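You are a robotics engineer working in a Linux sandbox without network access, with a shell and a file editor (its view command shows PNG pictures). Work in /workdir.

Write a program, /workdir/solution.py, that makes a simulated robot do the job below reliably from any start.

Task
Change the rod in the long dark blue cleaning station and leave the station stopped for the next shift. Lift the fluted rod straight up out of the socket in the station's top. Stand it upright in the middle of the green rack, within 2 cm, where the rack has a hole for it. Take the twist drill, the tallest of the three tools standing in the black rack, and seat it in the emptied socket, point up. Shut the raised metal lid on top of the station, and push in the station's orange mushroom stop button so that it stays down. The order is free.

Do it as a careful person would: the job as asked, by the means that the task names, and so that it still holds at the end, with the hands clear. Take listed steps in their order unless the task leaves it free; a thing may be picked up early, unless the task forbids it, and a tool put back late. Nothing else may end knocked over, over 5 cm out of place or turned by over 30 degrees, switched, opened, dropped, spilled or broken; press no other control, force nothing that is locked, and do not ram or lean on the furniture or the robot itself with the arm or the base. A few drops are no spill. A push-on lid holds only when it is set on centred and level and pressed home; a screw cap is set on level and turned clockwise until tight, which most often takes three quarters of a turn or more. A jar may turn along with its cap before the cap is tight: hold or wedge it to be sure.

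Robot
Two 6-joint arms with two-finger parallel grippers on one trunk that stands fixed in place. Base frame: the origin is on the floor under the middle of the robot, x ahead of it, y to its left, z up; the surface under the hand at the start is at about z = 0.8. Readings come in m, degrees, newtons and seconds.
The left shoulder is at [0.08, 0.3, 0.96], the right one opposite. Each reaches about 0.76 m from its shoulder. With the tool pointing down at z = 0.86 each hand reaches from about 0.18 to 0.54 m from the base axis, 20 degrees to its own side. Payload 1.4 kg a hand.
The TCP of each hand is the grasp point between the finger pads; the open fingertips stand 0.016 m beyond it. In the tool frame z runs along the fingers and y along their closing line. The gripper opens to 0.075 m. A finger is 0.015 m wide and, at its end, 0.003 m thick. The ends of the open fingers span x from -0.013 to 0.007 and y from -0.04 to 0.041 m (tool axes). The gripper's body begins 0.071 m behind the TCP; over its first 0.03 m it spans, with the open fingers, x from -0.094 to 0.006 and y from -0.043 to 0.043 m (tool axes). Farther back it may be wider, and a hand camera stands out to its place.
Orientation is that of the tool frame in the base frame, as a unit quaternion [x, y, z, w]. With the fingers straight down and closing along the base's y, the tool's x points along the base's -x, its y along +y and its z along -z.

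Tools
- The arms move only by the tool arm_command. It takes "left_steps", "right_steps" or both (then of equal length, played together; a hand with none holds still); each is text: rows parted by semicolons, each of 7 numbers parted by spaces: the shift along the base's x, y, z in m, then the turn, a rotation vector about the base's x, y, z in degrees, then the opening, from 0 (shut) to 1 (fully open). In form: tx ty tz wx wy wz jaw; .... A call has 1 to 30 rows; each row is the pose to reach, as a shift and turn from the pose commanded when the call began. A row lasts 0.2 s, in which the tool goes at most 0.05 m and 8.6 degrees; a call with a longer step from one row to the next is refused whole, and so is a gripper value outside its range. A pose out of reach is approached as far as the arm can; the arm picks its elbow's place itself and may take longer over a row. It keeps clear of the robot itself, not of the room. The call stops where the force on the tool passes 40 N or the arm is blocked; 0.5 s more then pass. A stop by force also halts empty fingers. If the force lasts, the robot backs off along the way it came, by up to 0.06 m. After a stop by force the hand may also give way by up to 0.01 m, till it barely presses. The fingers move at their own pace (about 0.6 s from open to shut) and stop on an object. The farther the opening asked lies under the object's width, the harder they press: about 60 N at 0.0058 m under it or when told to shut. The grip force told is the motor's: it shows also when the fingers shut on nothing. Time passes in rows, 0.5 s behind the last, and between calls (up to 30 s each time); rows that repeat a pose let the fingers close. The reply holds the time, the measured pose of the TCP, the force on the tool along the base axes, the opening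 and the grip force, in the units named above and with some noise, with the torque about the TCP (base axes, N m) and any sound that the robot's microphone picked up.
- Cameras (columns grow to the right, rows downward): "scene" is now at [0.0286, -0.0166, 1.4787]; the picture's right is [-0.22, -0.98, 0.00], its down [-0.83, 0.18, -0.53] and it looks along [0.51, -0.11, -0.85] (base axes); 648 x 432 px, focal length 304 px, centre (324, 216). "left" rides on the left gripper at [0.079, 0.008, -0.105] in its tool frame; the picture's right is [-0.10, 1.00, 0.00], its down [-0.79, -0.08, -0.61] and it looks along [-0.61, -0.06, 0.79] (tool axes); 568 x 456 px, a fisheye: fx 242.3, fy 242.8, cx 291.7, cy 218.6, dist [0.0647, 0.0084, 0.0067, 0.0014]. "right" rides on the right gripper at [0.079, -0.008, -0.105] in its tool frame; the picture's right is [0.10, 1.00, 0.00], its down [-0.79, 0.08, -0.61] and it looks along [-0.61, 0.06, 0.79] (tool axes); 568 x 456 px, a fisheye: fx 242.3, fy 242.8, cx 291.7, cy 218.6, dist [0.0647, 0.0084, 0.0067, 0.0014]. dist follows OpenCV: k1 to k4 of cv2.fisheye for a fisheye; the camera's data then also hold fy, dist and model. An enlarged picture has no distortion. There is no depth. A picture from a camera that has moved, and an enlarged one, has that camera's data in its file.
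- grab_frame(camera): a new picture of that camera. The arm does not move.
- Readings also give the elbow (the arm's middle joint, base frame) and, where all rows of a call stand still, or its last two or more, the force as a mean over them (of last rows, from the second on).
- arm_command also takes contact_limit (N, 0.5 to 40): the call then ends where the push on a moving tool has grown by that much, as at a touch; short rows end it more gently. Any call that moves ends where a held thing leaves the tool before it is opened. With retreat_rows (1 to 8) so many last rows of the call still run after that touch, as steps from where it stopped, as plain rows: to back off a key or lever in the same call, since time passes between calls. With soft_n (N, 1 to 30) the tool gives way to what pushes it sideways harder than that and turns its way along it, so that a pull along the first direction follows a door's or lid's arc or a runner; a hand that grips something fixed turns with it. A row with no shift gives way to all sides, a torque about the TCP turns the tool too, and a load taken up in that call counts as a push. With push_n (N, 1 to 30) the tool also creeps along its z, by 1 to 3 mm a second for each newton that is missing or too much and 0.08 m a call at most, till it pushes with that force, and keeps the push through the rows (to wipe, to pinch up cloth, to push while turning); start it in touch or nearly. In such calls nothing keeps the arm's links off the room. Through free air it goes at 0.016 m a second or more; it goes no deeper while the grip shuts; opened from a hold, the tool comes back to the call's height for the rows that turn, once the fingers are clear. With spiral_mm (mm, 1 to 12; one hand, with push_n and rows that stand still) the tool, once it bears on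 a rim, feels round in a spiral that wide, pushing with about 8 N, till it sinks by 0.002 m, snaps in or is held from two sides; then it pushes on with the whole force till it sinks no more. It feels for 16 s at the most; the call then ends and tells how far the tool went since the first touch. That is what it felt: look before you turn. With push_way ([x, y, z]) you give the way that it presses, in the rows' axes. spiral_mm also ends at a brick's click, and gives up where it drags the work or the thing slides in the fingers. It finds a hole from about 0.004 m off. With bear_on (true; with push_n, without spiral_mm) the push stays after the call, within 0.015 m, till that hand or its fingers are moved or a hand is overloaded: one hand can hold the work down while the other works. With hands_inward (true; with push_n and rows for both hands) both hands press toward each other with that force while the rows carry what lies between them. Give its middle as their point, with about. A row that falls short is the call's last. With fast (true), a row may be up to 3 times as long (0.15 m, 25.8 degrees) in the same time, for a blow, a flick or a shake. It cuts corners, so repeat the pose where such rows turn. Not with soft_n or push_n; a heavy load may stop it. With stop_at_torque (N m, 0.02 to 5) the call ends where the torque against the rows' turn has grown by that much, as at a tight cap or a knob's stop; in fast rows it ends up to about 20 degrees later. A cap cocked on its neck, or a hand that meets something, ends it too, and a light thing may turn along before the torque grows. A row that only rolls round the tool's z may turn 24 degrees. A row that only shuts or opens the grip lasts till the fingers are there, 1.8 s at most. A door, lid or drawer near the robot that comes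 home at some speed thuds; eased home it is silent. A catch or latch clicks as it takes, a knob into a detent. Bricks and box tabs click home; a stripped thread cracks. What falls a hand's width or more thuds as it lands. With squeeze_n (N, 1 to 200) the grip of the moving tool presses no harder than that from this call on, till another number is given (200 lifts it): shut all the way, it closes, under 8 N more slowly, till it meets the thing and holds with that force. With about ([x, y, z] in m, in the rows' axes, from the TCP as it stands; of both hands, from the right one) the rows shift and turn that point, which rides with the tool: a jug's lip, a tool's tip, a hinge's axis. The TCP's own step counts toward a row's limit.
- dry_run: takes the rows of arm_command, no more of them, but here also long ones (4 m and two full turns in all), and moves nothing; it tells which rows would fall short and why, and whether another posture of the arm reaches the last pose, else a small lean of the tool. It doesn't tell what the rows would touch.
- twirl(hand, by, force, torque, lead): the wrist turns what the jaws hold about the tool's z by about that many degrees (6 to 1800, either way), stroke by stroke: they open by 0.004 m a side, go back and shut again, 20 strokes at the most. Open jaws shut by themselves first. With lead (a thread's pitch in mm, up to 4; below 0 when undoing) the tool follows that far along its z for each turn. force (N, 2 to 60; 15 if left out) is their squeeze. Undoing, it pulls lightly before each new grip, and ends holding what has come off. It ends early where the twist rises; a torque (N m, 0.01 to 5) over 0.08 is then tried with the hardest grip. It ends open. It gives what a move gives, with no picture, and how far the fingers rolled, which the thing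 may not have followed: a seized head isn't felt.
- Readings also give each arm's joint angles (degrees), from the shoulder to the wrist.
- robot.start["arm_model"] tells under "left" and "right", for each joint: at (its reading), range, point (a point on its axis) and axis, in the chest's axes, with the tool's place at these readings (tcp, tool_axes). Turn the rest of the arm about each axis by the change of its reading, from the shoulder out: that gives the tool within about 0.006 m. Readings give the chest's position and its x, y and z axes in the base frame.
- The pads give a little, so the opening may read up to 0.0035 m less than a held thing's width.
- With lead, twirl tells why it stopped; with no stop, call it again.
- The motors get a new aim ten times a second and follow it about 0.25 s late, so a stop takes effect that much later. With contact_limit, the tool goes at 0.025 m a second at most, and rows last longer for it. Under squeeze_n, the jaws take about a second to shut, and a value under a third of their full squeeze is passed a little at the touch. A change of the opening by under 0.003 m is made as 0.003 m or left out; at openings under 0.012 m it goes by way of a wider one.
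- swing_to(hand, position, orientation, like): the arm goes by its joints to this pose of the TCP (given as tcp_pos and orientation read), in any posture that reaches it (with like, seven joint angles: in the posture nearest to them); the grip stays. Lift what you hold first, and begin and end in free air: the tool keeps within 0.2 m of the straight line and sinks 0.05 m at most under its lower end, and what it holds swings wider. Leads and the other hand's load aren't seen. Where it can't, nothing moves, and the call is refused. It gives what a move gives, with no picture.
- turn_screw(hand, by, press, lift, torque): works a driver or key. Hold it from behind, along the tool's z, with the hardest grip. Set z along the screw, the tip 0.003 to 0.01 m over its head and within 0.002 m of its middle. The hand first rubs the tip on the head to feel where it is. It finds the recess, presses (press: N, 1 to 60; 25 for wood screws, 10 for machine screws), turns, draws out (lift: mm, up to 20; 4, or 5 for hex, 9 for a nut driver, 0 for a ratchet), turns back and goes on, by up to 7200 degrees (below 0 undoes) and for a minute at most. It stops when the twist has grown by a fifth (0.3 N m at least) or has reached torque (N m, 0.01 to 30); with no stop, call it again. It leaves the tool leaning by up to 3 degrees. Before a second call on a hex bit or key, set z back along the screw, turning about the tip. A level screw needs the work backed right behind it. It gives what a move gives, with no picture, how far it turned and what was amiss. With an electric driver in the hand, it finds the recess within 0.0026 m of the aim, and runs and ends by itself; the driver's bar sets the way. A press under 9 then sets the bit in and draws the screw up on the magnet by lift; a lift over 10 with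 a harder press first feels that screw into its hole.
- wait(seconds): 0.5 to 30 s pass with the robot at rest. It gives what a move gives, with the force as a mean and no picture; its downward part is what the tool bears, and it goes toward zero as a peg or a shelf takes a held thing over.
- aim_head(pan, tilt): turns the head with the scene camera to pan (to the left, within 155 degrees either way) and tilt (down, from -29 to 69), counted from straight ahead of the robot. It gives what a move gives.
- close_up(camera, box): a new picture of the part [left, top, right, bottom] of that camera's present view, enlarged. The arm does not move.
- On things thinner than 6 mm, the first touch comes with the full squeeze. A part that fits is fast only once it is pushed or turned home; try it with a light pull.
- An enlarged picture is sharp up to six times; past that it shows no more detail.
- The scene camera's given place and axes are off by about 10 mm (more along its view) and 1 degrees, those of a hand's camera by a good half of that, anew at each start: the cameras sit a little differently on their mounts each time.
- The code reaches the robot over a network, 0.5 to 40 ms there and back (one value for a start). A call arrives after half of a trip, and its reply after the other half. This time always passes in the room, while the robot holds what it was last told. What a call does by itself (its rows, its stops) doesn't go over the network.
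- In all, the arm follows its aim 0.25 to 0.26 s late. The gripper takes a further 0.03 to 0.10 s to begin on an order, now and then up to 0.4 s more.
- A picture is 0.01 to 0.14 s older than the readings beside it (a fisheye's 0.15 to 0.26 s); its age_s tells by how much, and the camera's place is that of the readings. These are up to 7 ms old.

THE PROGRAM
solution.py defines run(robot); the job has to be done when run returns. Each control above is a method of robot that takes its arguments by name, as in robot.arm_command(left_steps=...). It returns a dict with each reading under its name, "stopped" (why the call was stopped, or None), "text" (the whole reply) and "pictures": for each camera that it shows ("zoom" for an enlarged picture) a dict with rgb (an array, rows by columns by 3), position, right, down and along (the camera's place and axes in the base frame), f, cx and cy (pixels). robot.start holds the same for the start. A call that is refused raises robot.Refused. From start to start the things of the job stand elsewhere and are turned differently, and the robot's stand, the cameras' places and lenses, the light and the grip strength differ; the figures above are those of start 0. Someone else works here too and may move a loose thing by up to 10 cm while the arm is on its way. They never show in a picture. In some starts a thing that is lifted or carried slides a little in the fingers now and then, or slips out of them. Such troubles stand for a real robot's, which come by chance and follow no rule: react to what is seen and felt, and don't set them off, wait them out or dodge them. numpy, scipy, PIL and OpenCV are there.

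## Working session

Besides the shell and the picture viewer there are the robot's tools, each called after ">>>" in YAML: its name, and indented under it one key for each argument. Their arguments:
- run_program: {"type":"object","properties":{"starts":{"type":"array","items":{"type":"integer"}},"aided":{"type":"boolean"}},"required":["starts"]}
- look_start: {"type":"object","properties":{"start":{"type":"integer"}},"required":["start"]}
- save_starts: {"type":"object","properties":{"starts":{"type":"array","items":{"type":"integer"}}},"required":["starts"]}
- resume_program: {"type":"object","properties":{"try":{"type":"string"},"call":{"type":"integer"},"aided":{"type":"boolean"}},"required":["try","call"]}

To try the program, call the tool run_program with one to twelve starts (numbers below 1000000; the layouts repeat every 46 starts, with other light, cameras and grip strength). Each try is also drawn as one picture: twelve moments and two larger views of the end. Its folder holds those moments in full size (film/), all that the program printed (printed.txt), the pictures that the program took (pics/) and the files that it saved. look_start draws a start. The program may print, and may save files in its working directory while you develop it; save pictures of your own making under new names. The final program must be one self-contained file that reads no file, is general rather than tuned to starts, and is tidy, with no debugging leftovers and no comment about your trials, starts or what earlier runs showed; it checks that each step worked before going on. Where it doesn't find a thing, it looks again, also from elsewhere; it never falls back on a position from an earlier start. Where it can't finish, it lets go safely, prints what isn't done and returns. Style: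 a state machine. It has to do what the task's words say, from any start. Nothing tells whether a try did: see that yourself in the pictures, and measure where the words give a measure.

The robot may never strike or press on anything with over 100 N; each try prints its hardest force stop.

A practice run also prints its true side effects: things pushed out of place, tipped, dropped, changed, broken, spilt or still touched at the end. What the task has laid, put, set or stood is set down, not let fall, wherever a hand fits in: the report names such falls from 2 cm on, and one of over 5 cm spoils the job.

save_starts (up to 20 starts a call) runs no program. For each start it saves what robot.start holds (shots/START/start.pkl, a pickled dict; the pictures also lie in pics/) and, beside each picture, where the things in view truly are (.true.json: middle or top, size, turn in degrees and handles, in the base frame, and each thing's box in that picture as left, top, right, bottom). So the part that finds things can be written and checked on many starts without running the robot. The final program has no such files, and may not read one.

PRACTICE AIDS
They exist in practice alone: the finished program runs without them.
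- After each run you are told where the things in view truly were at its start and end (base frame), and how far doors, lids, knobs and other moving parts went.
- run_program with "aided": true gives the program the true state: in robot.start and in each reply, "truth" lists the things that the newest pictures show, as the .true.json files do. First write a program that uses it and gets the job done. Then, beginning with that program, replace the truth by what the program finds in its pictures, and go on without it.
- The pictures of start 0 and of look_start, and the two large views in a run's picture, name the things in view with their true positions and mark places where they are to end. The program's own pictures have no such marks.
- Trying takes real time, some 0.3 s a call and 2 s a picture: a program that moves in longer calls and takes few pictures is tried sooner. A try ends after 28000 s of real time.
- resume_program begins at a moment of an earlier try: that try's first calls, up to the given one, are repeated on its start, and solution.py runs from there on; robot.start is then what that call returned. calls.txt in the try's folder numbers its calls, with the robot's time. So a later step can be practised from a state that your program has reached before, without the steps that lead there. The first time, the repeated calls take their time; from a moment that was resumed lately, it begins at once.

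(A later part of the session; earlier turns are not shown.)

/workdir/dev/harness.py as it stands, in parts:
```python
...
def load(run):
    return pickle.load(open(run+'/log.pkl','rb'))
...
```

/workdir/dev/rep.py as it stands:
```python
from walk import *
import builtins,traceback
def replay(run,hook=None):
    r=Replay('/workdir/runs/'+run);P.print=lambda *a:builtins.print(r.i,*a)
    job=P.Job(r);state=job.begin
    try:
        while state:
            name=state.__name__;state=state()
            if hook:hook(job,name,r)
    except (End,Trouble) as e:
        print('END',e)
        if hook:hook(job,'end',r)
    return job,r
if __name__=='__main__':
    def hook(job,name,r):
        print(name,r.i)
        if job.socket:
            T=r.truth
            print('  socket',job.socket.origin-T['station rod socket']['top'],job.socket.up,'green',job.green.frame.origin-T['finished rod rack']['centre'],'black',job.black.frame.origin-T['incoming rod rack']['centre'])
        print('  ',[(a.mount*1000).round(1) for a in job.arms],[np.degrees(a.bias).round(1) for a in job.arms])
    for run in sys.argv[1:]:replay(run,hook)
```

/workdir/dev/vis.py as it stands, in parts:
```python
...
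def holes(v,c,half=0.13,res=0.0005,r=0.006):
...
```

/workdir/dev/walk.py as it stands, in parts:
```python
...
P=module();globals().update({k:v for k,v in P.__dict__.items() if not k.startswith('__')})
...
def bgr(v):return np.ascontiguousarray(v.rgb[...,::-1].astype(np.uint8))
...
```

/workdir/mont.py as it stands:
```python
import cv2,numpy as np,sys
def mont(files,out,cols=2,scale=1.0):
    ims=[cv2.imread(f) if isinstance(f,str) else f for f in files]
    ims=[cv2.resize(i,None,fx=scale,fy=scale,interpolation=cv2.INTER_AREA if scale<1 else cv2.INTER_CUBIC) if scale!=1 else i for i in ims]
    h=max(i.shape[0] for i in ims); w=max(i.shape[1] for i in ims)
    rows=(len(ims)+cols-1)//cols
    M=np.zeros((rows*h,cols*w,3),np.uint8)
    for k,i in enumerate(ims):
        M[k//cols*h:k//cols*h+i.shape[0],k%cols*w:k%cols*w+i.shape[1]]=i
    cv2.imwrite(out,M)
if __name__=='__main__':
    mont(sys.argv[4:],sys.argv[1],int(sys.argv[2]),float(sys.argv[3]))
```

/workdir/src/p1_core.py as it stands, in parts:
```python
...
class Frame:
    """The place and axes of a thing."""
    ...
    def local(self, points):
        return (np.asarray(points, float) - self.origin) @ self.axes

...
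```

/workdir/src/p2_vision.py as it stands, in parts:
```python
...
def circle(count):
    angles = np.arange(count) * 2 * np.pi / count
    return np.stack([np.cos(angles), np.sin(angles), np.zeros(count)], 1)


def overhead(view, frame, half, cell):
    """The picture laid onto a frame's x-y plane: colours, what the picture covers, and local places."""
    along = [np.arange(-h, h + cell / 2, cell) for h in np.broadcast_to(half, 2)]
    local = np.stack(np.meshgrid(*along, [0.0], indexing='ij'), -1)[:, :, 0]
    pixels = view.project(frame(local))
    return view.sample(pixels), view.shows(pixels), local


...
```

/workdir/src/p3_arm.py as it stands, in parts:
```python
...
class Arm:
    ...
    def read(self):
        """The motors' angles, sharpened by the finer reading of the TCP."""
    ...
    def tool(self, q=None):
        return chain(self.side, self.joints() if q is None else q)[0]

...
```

View /workdir/pics/m.png

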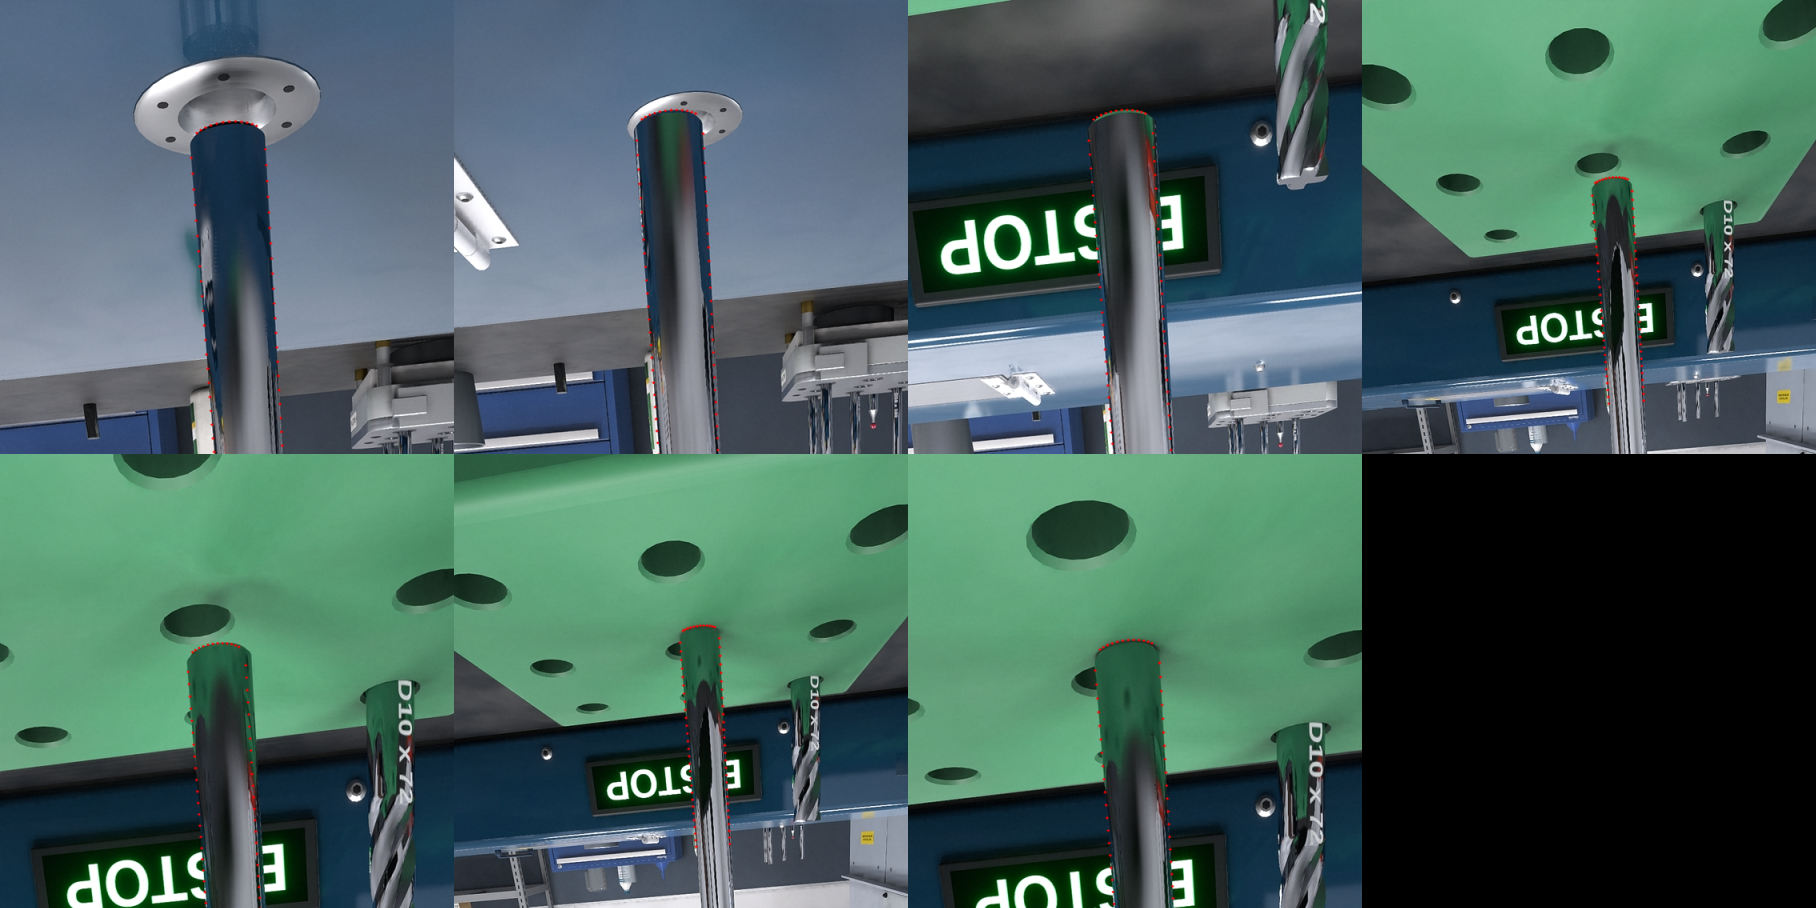

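```bash
cd /workdir/dev; cat > an9.py <<'E'
from rep import *
ims=[]
for run in ['016_start8','016_start1']:
    job,r=replay(run)
    for rack in (job.black,job.green):
        for v,f in rack.views:
            ims.append(cv2.resize(bgr(v),None,fx=432/v.size[1],fy=432/v.size[1]))
mont(ims,'/workdir/pics/m.png',4,1)
job,r=replay('016_start8');v,f=job.green.views[-1];ims=[]
for k in (0,1,3,4,5,7):
    c,s,l=overhead(v,Frame(f(job.green.holes[k]),f.axes),0.01,0.00008);im=np.ascontiguousarray(c[...,::-1].astype(np.uint8))
    for rr in (5,6,7):
        for a in np.arange(0,6.28,0.4):cv2.circle(im,(int(125+rr*12.5*np.cos(a)),int(125+rr*12.5*np.sin(a))),1,(0,0,255),-1)
    print(f.local(v.camera.origin)-job.green.holes[k])
    ims.append(im)
mont(ims,'/workdir/pics/m2.png',6,1)
E
python3 an9.py | grep -v DBG
```

```text
END the left arm cannot reach [ 0.747 -0.024  0.971]
[-0.0864  0.0393  0.1858]
[-0.0864  0.0013  0.1858]
[-0.1244  0.0393  0.1858]
[-0.1244  0.0013  0.1858]
[-0.1244 -0.0367  0.1858]
[-0.1624  0.0013  0.1858]
```

View /workdir/pics/m.png

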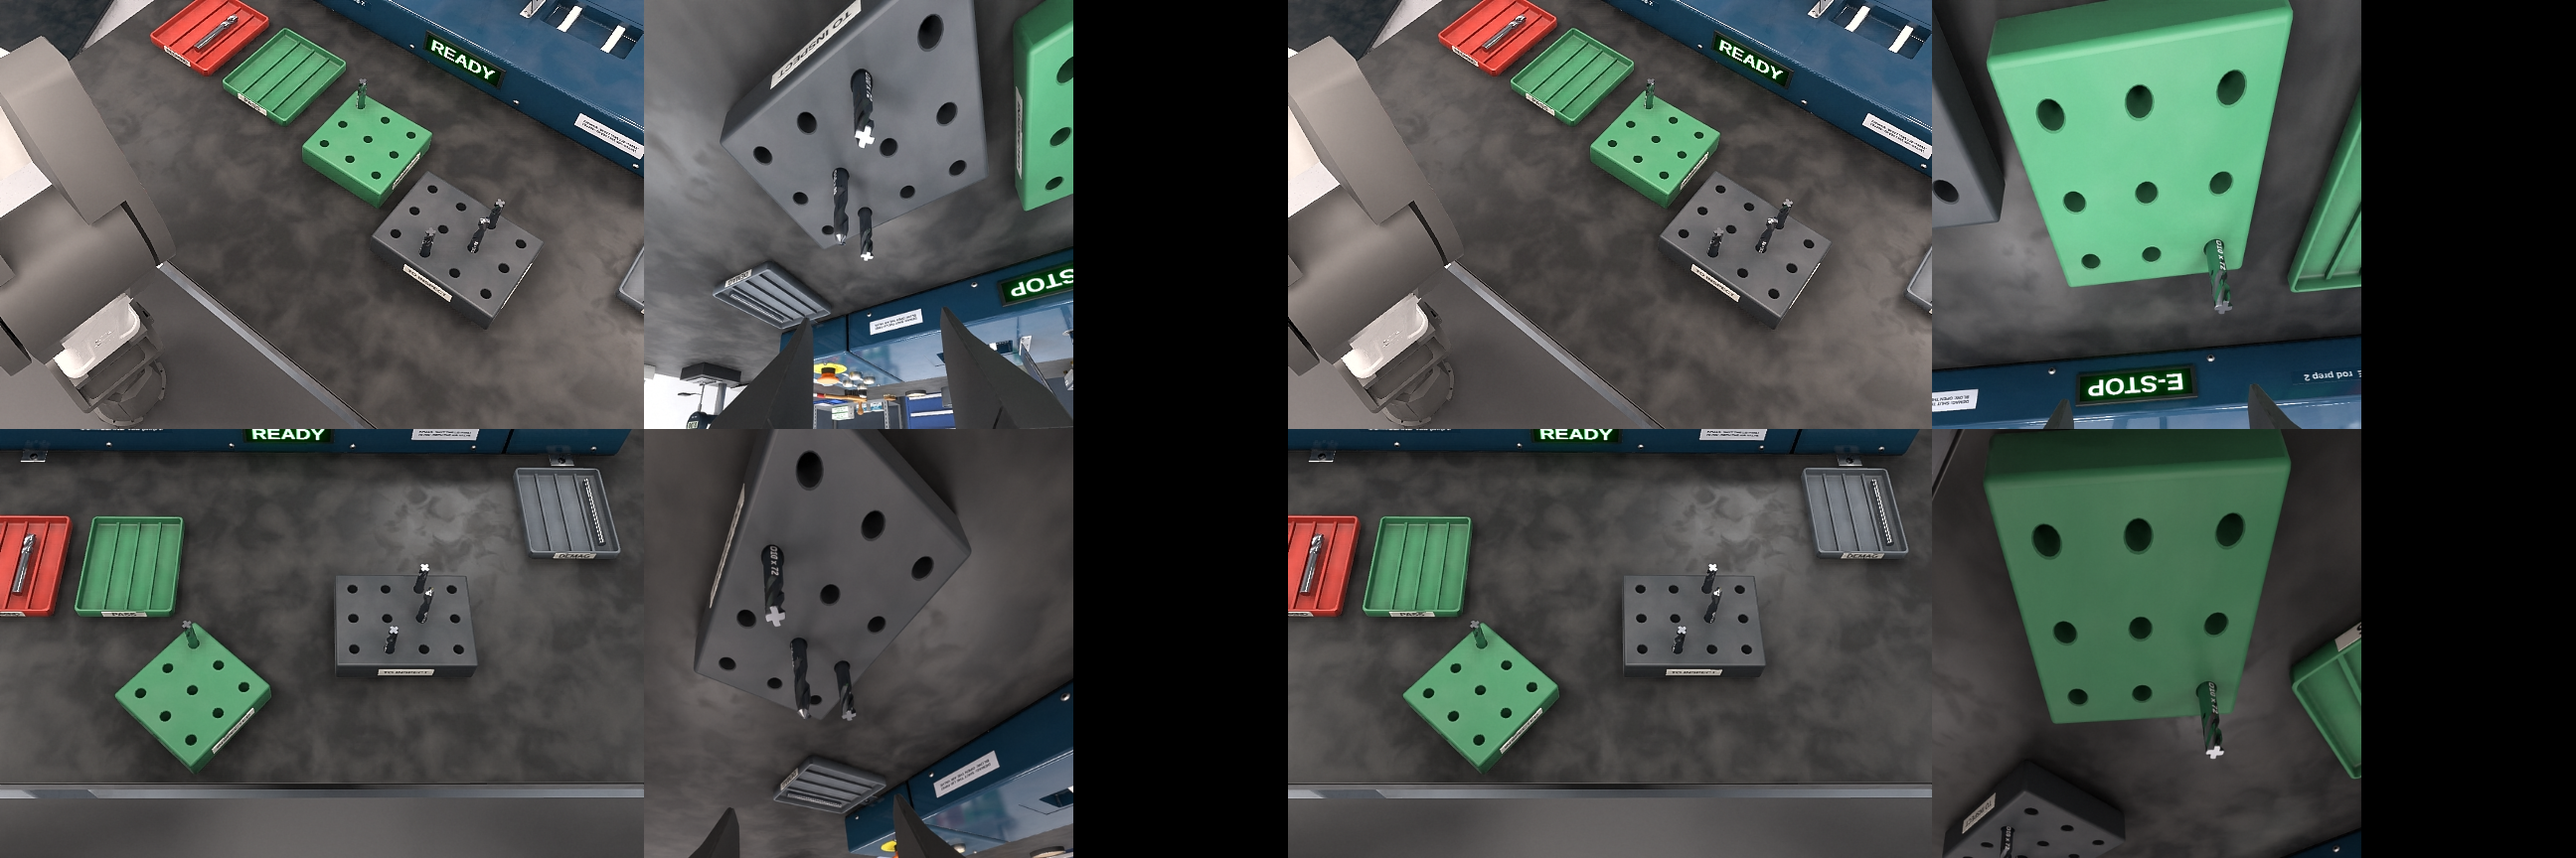

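View /workdir/pics/m2.png

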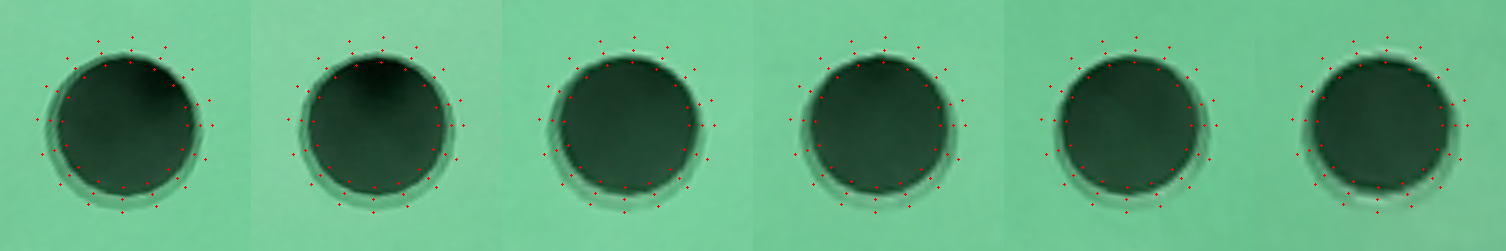

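```bash
cd /workdir/dev; cat > an10.py <<'E'
from rep import *
D=[]
orig=P.Arm.play
def play(self,aims,**k):
    q0=self.read();a0=self.aim;s=orig(self,aims,**k)
    last=np.zeros(6);prev=a0
    for a in aims:
        last=np.where(np.abs(a-prev)>1e-5,np.sign(a-prev),last);prev=a
    if not s:D.append((self.name,self.rig.robot.i,q0,self.read(),self.aim.copy(),last,self.tool().origin))
    return s
P.Arm.play=play
for run in sys.argv[1:]:
    D.clear();replay(run);print(run)
    for n,i,q0,q,aim,last,o in D:
        if 29<=i<=38 or 54<=i<=57:continue
        print(n[0],i,'r%.2f'%np.hypot(o[0]-.06,abs(o[1])-.3),' '.join('%+6.2f%s%+5.2f|'%(np.degrees(q-q0)[j].clip(-9,9),'0+-'[int(last[j])],np.degrees(aim-q)[j]) for j in range(6)))
E
python3 an10.py 016_start8 | grep -v DBG
```

```text
016_start8
l 1 r0.36  -0.020+0.02|  -9.00--0.46|  -9.00--1.09|  +5.02++0.48|  +0.010-0.01|  -0.000+0.00|
l 3 r0.40  -0.020+0.04|  +0.93++0.20|  +1.02++0.19|  +1.01++0.60|  +0.21++0.22|  -0.70--0.26|
l 5 r0.38  -0.070+0.11|  -0.56--0.39|  -0.71--0.24|  -9.00--0.50|  +0.330-0.11|  -0.010-0.25|
l 7 r0.28  +9.00++0.13|  +0.73+-0.02|  +9.00+-0.17|  +9.00++0.89|  -0.30--0.15|  -0.400+0.15|
r 8 r0.37  +0.110-0.17|  -9.00--0.99|  -9.00--0.02|  +5.42++0.08|  -0.110+0.08|  +0.000+0.00|
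r 10 r0.40  -0.10--0.40|  +0.74++0.36|  +1.03++0.17|  +1.22++0.18|  -0.10--0.30|  +0.10++0.45|
r 12 r0.38  +0.08+-0.41|  -0.30--0.45|  -0.74--0.30|  -9.00--0.10|  -0.090-0.21|  -0.00-+0.38|
r 14 r0.28  -9.00--0.06|  -0.750+0.29|  +9.00+-0.18|  +9.00++0.59|  -0.280+0.07|  +0.59--0.22|
r 25 r0.28  -0.030-0.19|  -0.000+0.27|  +0.200-0.42|  +0.000+0.58|  +0.020-0.11|  -0.000-0.22|
r 26 r0.28  +9.00++0.21|  +1.15++0.23|  -0.94--0.51|  +0.610-0.03|  -0.290+0.18|  -0.70-+0.09|
r 27 r0.54  +0.140+0.07|  +9.00++0.81|  -9.00--0.69|  -9.00--0.81|  +0.28++0.21|  +0.41++0.13|
r 39 r0.55  -0.120-0.09|  -9.00--1.11|  +9.00++0.25|  -9.00--1.38|  -0.100-0.18|  -0.200+0.01|
r 40 r0.28  -0.120+0.04|  -9.00--0.65|  +9.00+-0.37|  +9.00+-0.14|  +0.51++0.06|  +0.60++0.19|
r 41 r0.28  -9.00-+0.62|  +0.320-0.97|  -1.05--0.51|  -0.67--0.36|  -0.59-+0.27|  -0.700+0.90|
l 42 r0.28  -9.00--1.61|  -1.08--0.02|  -1.15--0.20|  +0.03++0.72|  +1.000-1.03|  +1.40+-0.77|
l 43 r0.38  -1.02--0.54|  +9.00++0.83|  -9.00--1.31|  -9.00-+0.56|  -0.59--0.50|  -0.80--0.45|
l 46 r0.40  +9.00++0.12|  +3.98++0.43|  -4.20--0.69|  +0.71++1.14|  -0.71--0.46|  +0.40+-0.02|
l 49 r0.40  +0.110+0.02|  +0.210+0.22|  -0.320-0.37|  +0.480+0.66|  -0.160-0.30|  +0.190-0.21|
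l 50 r0.54  +0.06--0.40|  +9.00++0.97|  -9.00--1.50|  -9.00-+0.64|  +0.07--0.54|  -0.09--0.32|
l 53 r0.63  -0.46--0.60|  +9.00++0.53|  +9.00--0.85|  -9.00-+0.29|  -0.21--0.65|  -0.50--0.36|
l 58 r0.62  +3.81+-0.04|  -9.00--1.18|  +9.00++0.07|  -6.11-+0.64|  -0.00--0.46|  +0.200-0.02|
l 59 r0.62  -0.150+0.11|  +0.070-1.25|  -0.030+0.10|  +0.080+0.56|  +0.010-0.48|  -0.000-0.02|
l 60 r0.65  +5.55+-0.03|  +8.12++0.72|  -9.00--0.99|  +9.00++1.30|  -0.01+-0.41|  -0.40--0.17|
l 62 r0.69  -0.16--0.19|  +9.00++0.68|  -9.00--0.69|  +6.99++1.01|  -0.09+-0.26|  +0.20++0.18|
l 64 r0.69  -0.05--0.22|  +0.50++0.64|  +2.40++0.08|  -3.10-+0.87|  +0.59++0.26|  +0.10++0.36|
l 66 r0.69  -0.02--0.26|  -0.06--0.69|  +1.11+-0.26|  +0.30++0.98|  +0.50++0.17|  +0.40++0.29|
l 68 r0.69  -0.010-0.25|  -0.02--0.96|  -0.24--0.83|  +0.18++0.89|  +0.10++0.12|  +0.100+0.19|
l 70 r0.69  -0.020-0.24|  -0.06--1.12|  -0.86--0.58|  +0.040+0.85|  +0.000+0.12|  -0.30--0.22|
l 72 r0.69  +0.040-0.28|  -0.000-1.12|  +0.000-0.58|  +0.000+0.85|  +0.290-0.17|  +0.000-0.22|
l 74 r0.69  -0.010-0.27|  -0.03--1.54|  -0.23--1.24|  +0.36++1.80|  +0.000-0.18|  +0.100-0.32|
l 76 r0.69  -0.020-0.24|  -0.59--1.64|  -1.64--1.08|  +2.25++1.13|  +0.01++0.18|  -0.10--0.27|
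l 78 r0.69  +0.050-0.29|  -0.02+-1.58|  -1.23--1.48|  +1.48++1.64|  -0.11--0.07|  +0.000-0.27|
l 80 r0.69  +0.000-0.29|  -0.08--1.77|  -2.02--1.09|  +3.18++0.20|  +0.020-0.10|  -0.01--0.32|
l 82 r0.63  +0.000-0.29|  -9.00--1.36|  +9.00+-0.61|  -5.97--0.37|  +0.37+-0.04|  +0.010-0.33|
l 84 r0.40  +1.36+-0.44|  -9.00--1.09|  +9.00++0.16|  -9.00--1.01|  +0.410-0.45|  +0.60++0.03|
l 86 r0.39  +0.01--0.75|  +6.31++0.09|  +6.21+-0.26|  -9.00--0.79|  +0.30--0.80|  +0.00--0.40|
l 90 r0.39  -0.00+-0.73|  +2.37++0.15|  +1.56+-0.36|  -4.72-+0.05|  +0.00+-0.79|  -0.00+-0.39|
l 94 r0.40  +0.18+-0.67|  +1.09+-0.03|  -0.02--0.82|  -1.89-+0.49|  +1.61+-0.77|  +0.40++0.11|
l 96 r0.40  -0.220-0.45|  -0.02--0.61|  -0.12--1.00|  +0.19++0.81|  -0.19+-0.53|  +0.10++0.24|
l 98 r0.40  +0.040-0.49|  +0.020-0.63|  -0.02--1.04|  +0.030+0.78|  -0.12--0.93|  -0.20--0.10|
l 100 r0.40  +0.090-0.58|  +1.14+-0.04|  +0.56++0.13|  -2.32-+0.95|  +0.00+-0.86|  +0.30+-0.03|
l 102 r0.40  +0.030-0.61|  +0.65++0.02|  +0.190-0.06|  -0.79++2.01|  +0.09+-0.74|  +0.00--0.30|
l 104 r0.40  -0.130-0.48|  +0.87++0.10|  +0.55++0.10|  -1.62-+1.00|  +0.01+-0.67|  -0.00--0.40|
l 106 r0.40  -0.010-0.47|  +1.88+-0.31|  +0.73+-0.05|  -2.56-+1.51|  -0.09--0.88|  -0.20--0.39|
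l 108 r0.40  +0.100-0.57|  +1.80+-0.55|  +0.38++0.10|  -2.01-+1.42|  -0.00--0.95|  +0.000-0.39|
l 110 r0.40  -0.010-0.55|  +1.18+-0.12|  +0.60+-0.02|  -2.41-+1.75|  +0.10+-0.84|  +0.20++0.02|
l 112 r0.40  -0.030-0.52|  -0.010-0.10|  -0.030+0.00|  -0.010+1.76|  -0.030-0.81|  -0.090+0.12|
l 113 r0.40  +0.060-0.58|  -9.00--0.81|  -5.37--0.36|  +9.00++1.00|  +0.020-0.83|  +0.090+0.02|
```

```bash
cd /workdir/dev; sed -i 's/if 29<=i<=38 or 54<=i<=57:continue/pass/' an10.py; python3 an10.py 016_start1 | grep -v DBG; python3 - <<'E'
from walk import *
st,log=load('/workdir/runs/016_start8')
for i in (41,42,83,85,93,99):
    n,kw,r=log[i];print(i+1,n,r['clock'],[l for l in r['text'].splitlines() if not l.startswith(('left_','right_','chest','head','clock'))],len(kw['left_steps'].split(';')))
E
cat an5.py | head -40
```

```text
END the left arm cannot reach [ 0.747 -0.024  0.971]
016_start1
l 1 r0.36  -0.030+0.03|  -9.00--0.53|  -9.00--0.71|  +5.16++0.34|  +0.010-0.01|  +0.100-0.10|
l 3 r0.40  +0.140-0.09|  +0.90++0.24|  +0.36++0.65|  +1.38++0.13|  +0.82+-0.01|  -0.51--0.15|
l 5 r0.38  +0.040-0.13|  -0.49--0.43|  +0.570+0.08|  -9.00--0.51|  +0.18--0.52|  -0.100-0.05|
l 7 r0.28  +9.00++0.36|  +0.32++0.40|  +9.00++0.00|  +9.00++0.68|  -0.66-+0.07|  +0.09++0.28|
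r 8 r0.37  +0.160-0.13|  -9.00--0.79|  -9.00--0.37|  +5.28++0.22|  +0.170-0.19|  +0.310-0.30|
r 10 r0.40  -0.53-+0.04|  +0.94++0.24|  +1.13++0.30|  +0.51++0.60|  -0.130+0.12|  +0.41++0.14|
r 12 r0.38  +0.41++0.04|  -0.60--0.31|  -0.62--0.28|  -9.00--0.69|  +0.34+-0.02|  +0.090+0.05|
r 14 r0.28  -9.00-+0.16|  +0.67++0.06|  +9.00++0.64|  +9.00++0.15|  -0.63-+0.31|  -0.59-+0.22|
r 23 r0.28  -0.020+0.19|  +0.050+0.00|  +0.120+0.50|  +0.160-0.03|  +0.010+0.30|  -0.000+0.23|
r 24 r0.28  +9.00+-0.13|  -0.71--0.28|  +0.370+0.13|  -0.81--0.11|  +0.80+-0.24|  +1.00+-0.38|
r 25 r0.51  -0.47-+0.00|  +9.00++0.21|  -9.00--0.08|  -9.00--0.88|  -0.51--0.08|  -0.70--0.15|
r 28 r0.62  -1.67--0.10|  +9.00++1.06|  -9.00--1.33|  +3.89++1.24|  +0.39++0.42|  -0.90-+0.03|
r 30 r0.62  +0.35++0.08|  +0.320+0.74|  +4.78++1.41|  -6.12-+0.39|  +0.31++0.18|  +0.20++0.38|
r 31 r0.62  +0.01--0.01|  -0.06++1.37|  +0.16++0.74|  -0.12++3.03|  -0.00++0.00|  +0.00--0.00|
r 32 r0.62  -0.10-+0.09|  +0.04++2.64|  +0.07++1.57|  +0.05++5.89|  -0.10++0.11|  -0.000-0.00|
r 33 r0.62  +0.00-+0.08|  +0.21++3.75|  -0.15++2.62|  +0.26++8.54|  -0.00++0.11|  +0.100-0.10|
r 35 r0.62  +0.00++0.22|  +0.04++0.47|  +0.22++0.91|  +0.73++0.58|  -0.10++0.27|  +0.00++0.28|
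r 36 r0.61  +0.080+0.14|  -0.86--1.01|  -4.92--0.59|  +9.00+-1.56|  +0.08++0.27|  +0.11++0.26|
r 38 r0.50  +0.060+0.08|  -9.00--1.17|  +9.00++0.10|  -3.85--1.95|  +0.010+0.26|  -0.000+0.27|
r 39 r0.27  -0.070+0.15|  -9.00--0.69|  +9.00+-0.71|  +9.00+-0.62|  +0.180+0.09|  -0.29--0.07|
r 40 r0.28  -9.00-+1.17|  +1.010-1.69|  -1.68--0.12|  -0.98--0.58|  -1.28-+0.84|  -0.80++1.18|
l 42 r0.28  -9.00--0.60|  -1.58-+0.86|  -0.39--0.85|  +0.19-+0.43|  +0.78+-0.34|  +0.710-0.43|
l 43 r0.37  -0.43--0.15|  +9.00++2.10|  -9.00--2.81|  +0.87++1.54|  -0.59--0.03|  -0.90-+0.11|
l 46 r0.27  +9.00+-0.44|  -9.00-+0.04|  +9.00++0.44|  -3.30-+0.65|  +1.67+-0.17|  -0.09--0.58|
l 49 r0.27  +0.200-0.64|  +0.010+0.03|  +0.000+0.44|  +0.090+0.56|  +0.100-0.27|  -0.000-0.58|
l 50 r0.59  +9.00+-0.14|  +9.00++1.08|  -9.00--1.23|  -9.00-+0.75|  -0.49--0.10|  -0.50--0.02|
l 53 r0.68  -1.93--0.40|  +9.00++0.60|  +8.74--0.83|  -9.00-+0.44|  +0.210-0.31|  +0.30++0.12|
l 54 r0.73  +0.70+-0.04|  +9.00++1.03|  -9.00--1.59|  +9.00++2.09|  -0.09--0.26|  -0.00--0.38|
l 55 r0.75  -3.63--0.47|  +7.89++1.03|  -9.00--1.16|  +7.14++1.60|  -0.300+0.04|  -0.300-0.08|
42 arm_command 67.1 ["left joints allow a turn about the tool's z of: [120.0, -120.0]", 'stops so far: 1, the hardest at 40 N'] 28
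43 arm_command 69.4 ["left joints allow a turn about the tool's z of: [120.0, -120.0]", 'stops so far: 1, the hardest at 40 N'] 9
84 arm_command 109.7 ["left joints allow a turn about the tool's z of: [120.0, -120.0]", 'stops so far: 1, the hardest at 40 N'] 18
86 arm_command 111.2 ["left joints allow a turn about the tool's z of: [120.0, -120.0]", 'stops so far: 1, the hardest at 40 N'] 5
94 arm_command 113.3 ["left joints allow a turn about the tool's z of: [110.0, -120.0]", 'stops so far: 1, the hardest at 40 N'] 2
100 arm_command 116.2 ["left joints allow a turn about the tool's z of: [110.0, -120.0]", 'stops so far: 1, the hardest at 40 N'] 2
from walk import *
S=np.array([.03,.03,.03,.1,.1,.3]);ims=[]
for run in sys.argv[1:]:
    W=list(walk(run));zs=[w[0] for w in W if 'box' in w[2]];print(run)
    G=Rack('g',3,True);B=Rack('b',4,False)
    for i,h,kw,v,arms,T in walk(run):
        rod=np.array(T['fluted ball-nose rod']['centre']);rod[2]=STATION_TOP
        if i in zs[:2]:
            a=arms[h];px=find_fingertips(v,a.tool())
            o=least_squares(lambda m:(v.project(a.tool()(FINGERTIPS-m))-px).ravel(),np.zeros(3));a.mount=o.x
            print('  mount',h,np.round(o.x*1000,1),np.round(o.fun,1),end='')
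        if h=='scene' and 'box' not in kw:
            b=find_button(v,Frame([0.7,0,STATION_TOP]),(0.2,0.8),np.array([.1,.1,.003,.003,.003,.3]));print('\n  head button',b and np.round(1000*(b.origin-rod+BUTTON_TO_SOCKET)),b and np.round(np.degrees(station_turn(v,b.origin)),1),end='')
        if i==zs[2]:
            b=find_button(v,Frame(rod-BUTTON_TO_SOCKET),0.07,np.array([.1,.1,.1,.03,.03,.3]));d=np.linalg.norm(b.origin-v.camera.origin)/np.linalg.norm(rod-BUTTON_TO_SOCKET-v.camera.origin);print(' disc r',round(DISC_RADIUS/d*1000,2),end='')
        if i==zs[3]:
            b=find_ring(v,Frame(rod),0.07,np.array([.1,.1,.1,.03,.03,.3]))
            if b:d=np.linalg.norm(b.origin-v.camera.origin)/np.linalg.norm(rod-v.camera.origin);print(' ring r',round(RING_RADIUS/d*1000,2),end='')
            print()
        if i in zs[4:-4]:
            for K,n in((G,'finished rod rack'),(B,'incoming rod rack')):
                c=np.array(T[n]['centre'])+[0,0,0.017];f=K.find(v,Frame(c),0.1,0.4,S)
                if f:f=K.refine(v,f,S)
                if f and np.linalg.norm(f.origin-c)<0.05:f=arms[h].learn(f,RACK_TOP);print('  rack',np.round(1000*(f.origin-c),1),f.up);break
        if i==zs[-4]:
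            f=find_ring(v,Frame(rod),0.07,np.array([.02,.02,.01,.03,.03,.01]))
        if i in zs[-3:-1] and f:
            f,sh=fit_disc(v,f,RING_RADIUS,ring_contrast,(0.008,0.008,0.008),np.array([.01,.01,.01,.03,.03,.01]));print('  ring',np.round(1000*(f.origin-rod),1),f.up,round(sh,2))
        if i==zs[-1]:
            b=find_button(v,Frame(rod-BUTTON_TO_SOCKET),0.07,np.array([.02,.02,.02,.06,.06,.01]));print('  button',b and (np.round(1000*(b.origin-rod+BUTTON_TO_SOCKET),1),b.up,cap_height(v,b)))
            if b:
                for r in(0.0195,0.021,0.0225):
                    c,sh=fit_disc(v,b.shifted(b.up*0.0265),r,lambda c:-c@ORANGE,(0.006,0.006,0.02),np.array([.02,.02,.02,.001,.001,.01]));print('     cap',r,np.round(1000*b.local(c.origin),1),round(sh,2),end='')
                print()
            else:print(v.rgb[400,200:420:20].astype(int).tolist())
```

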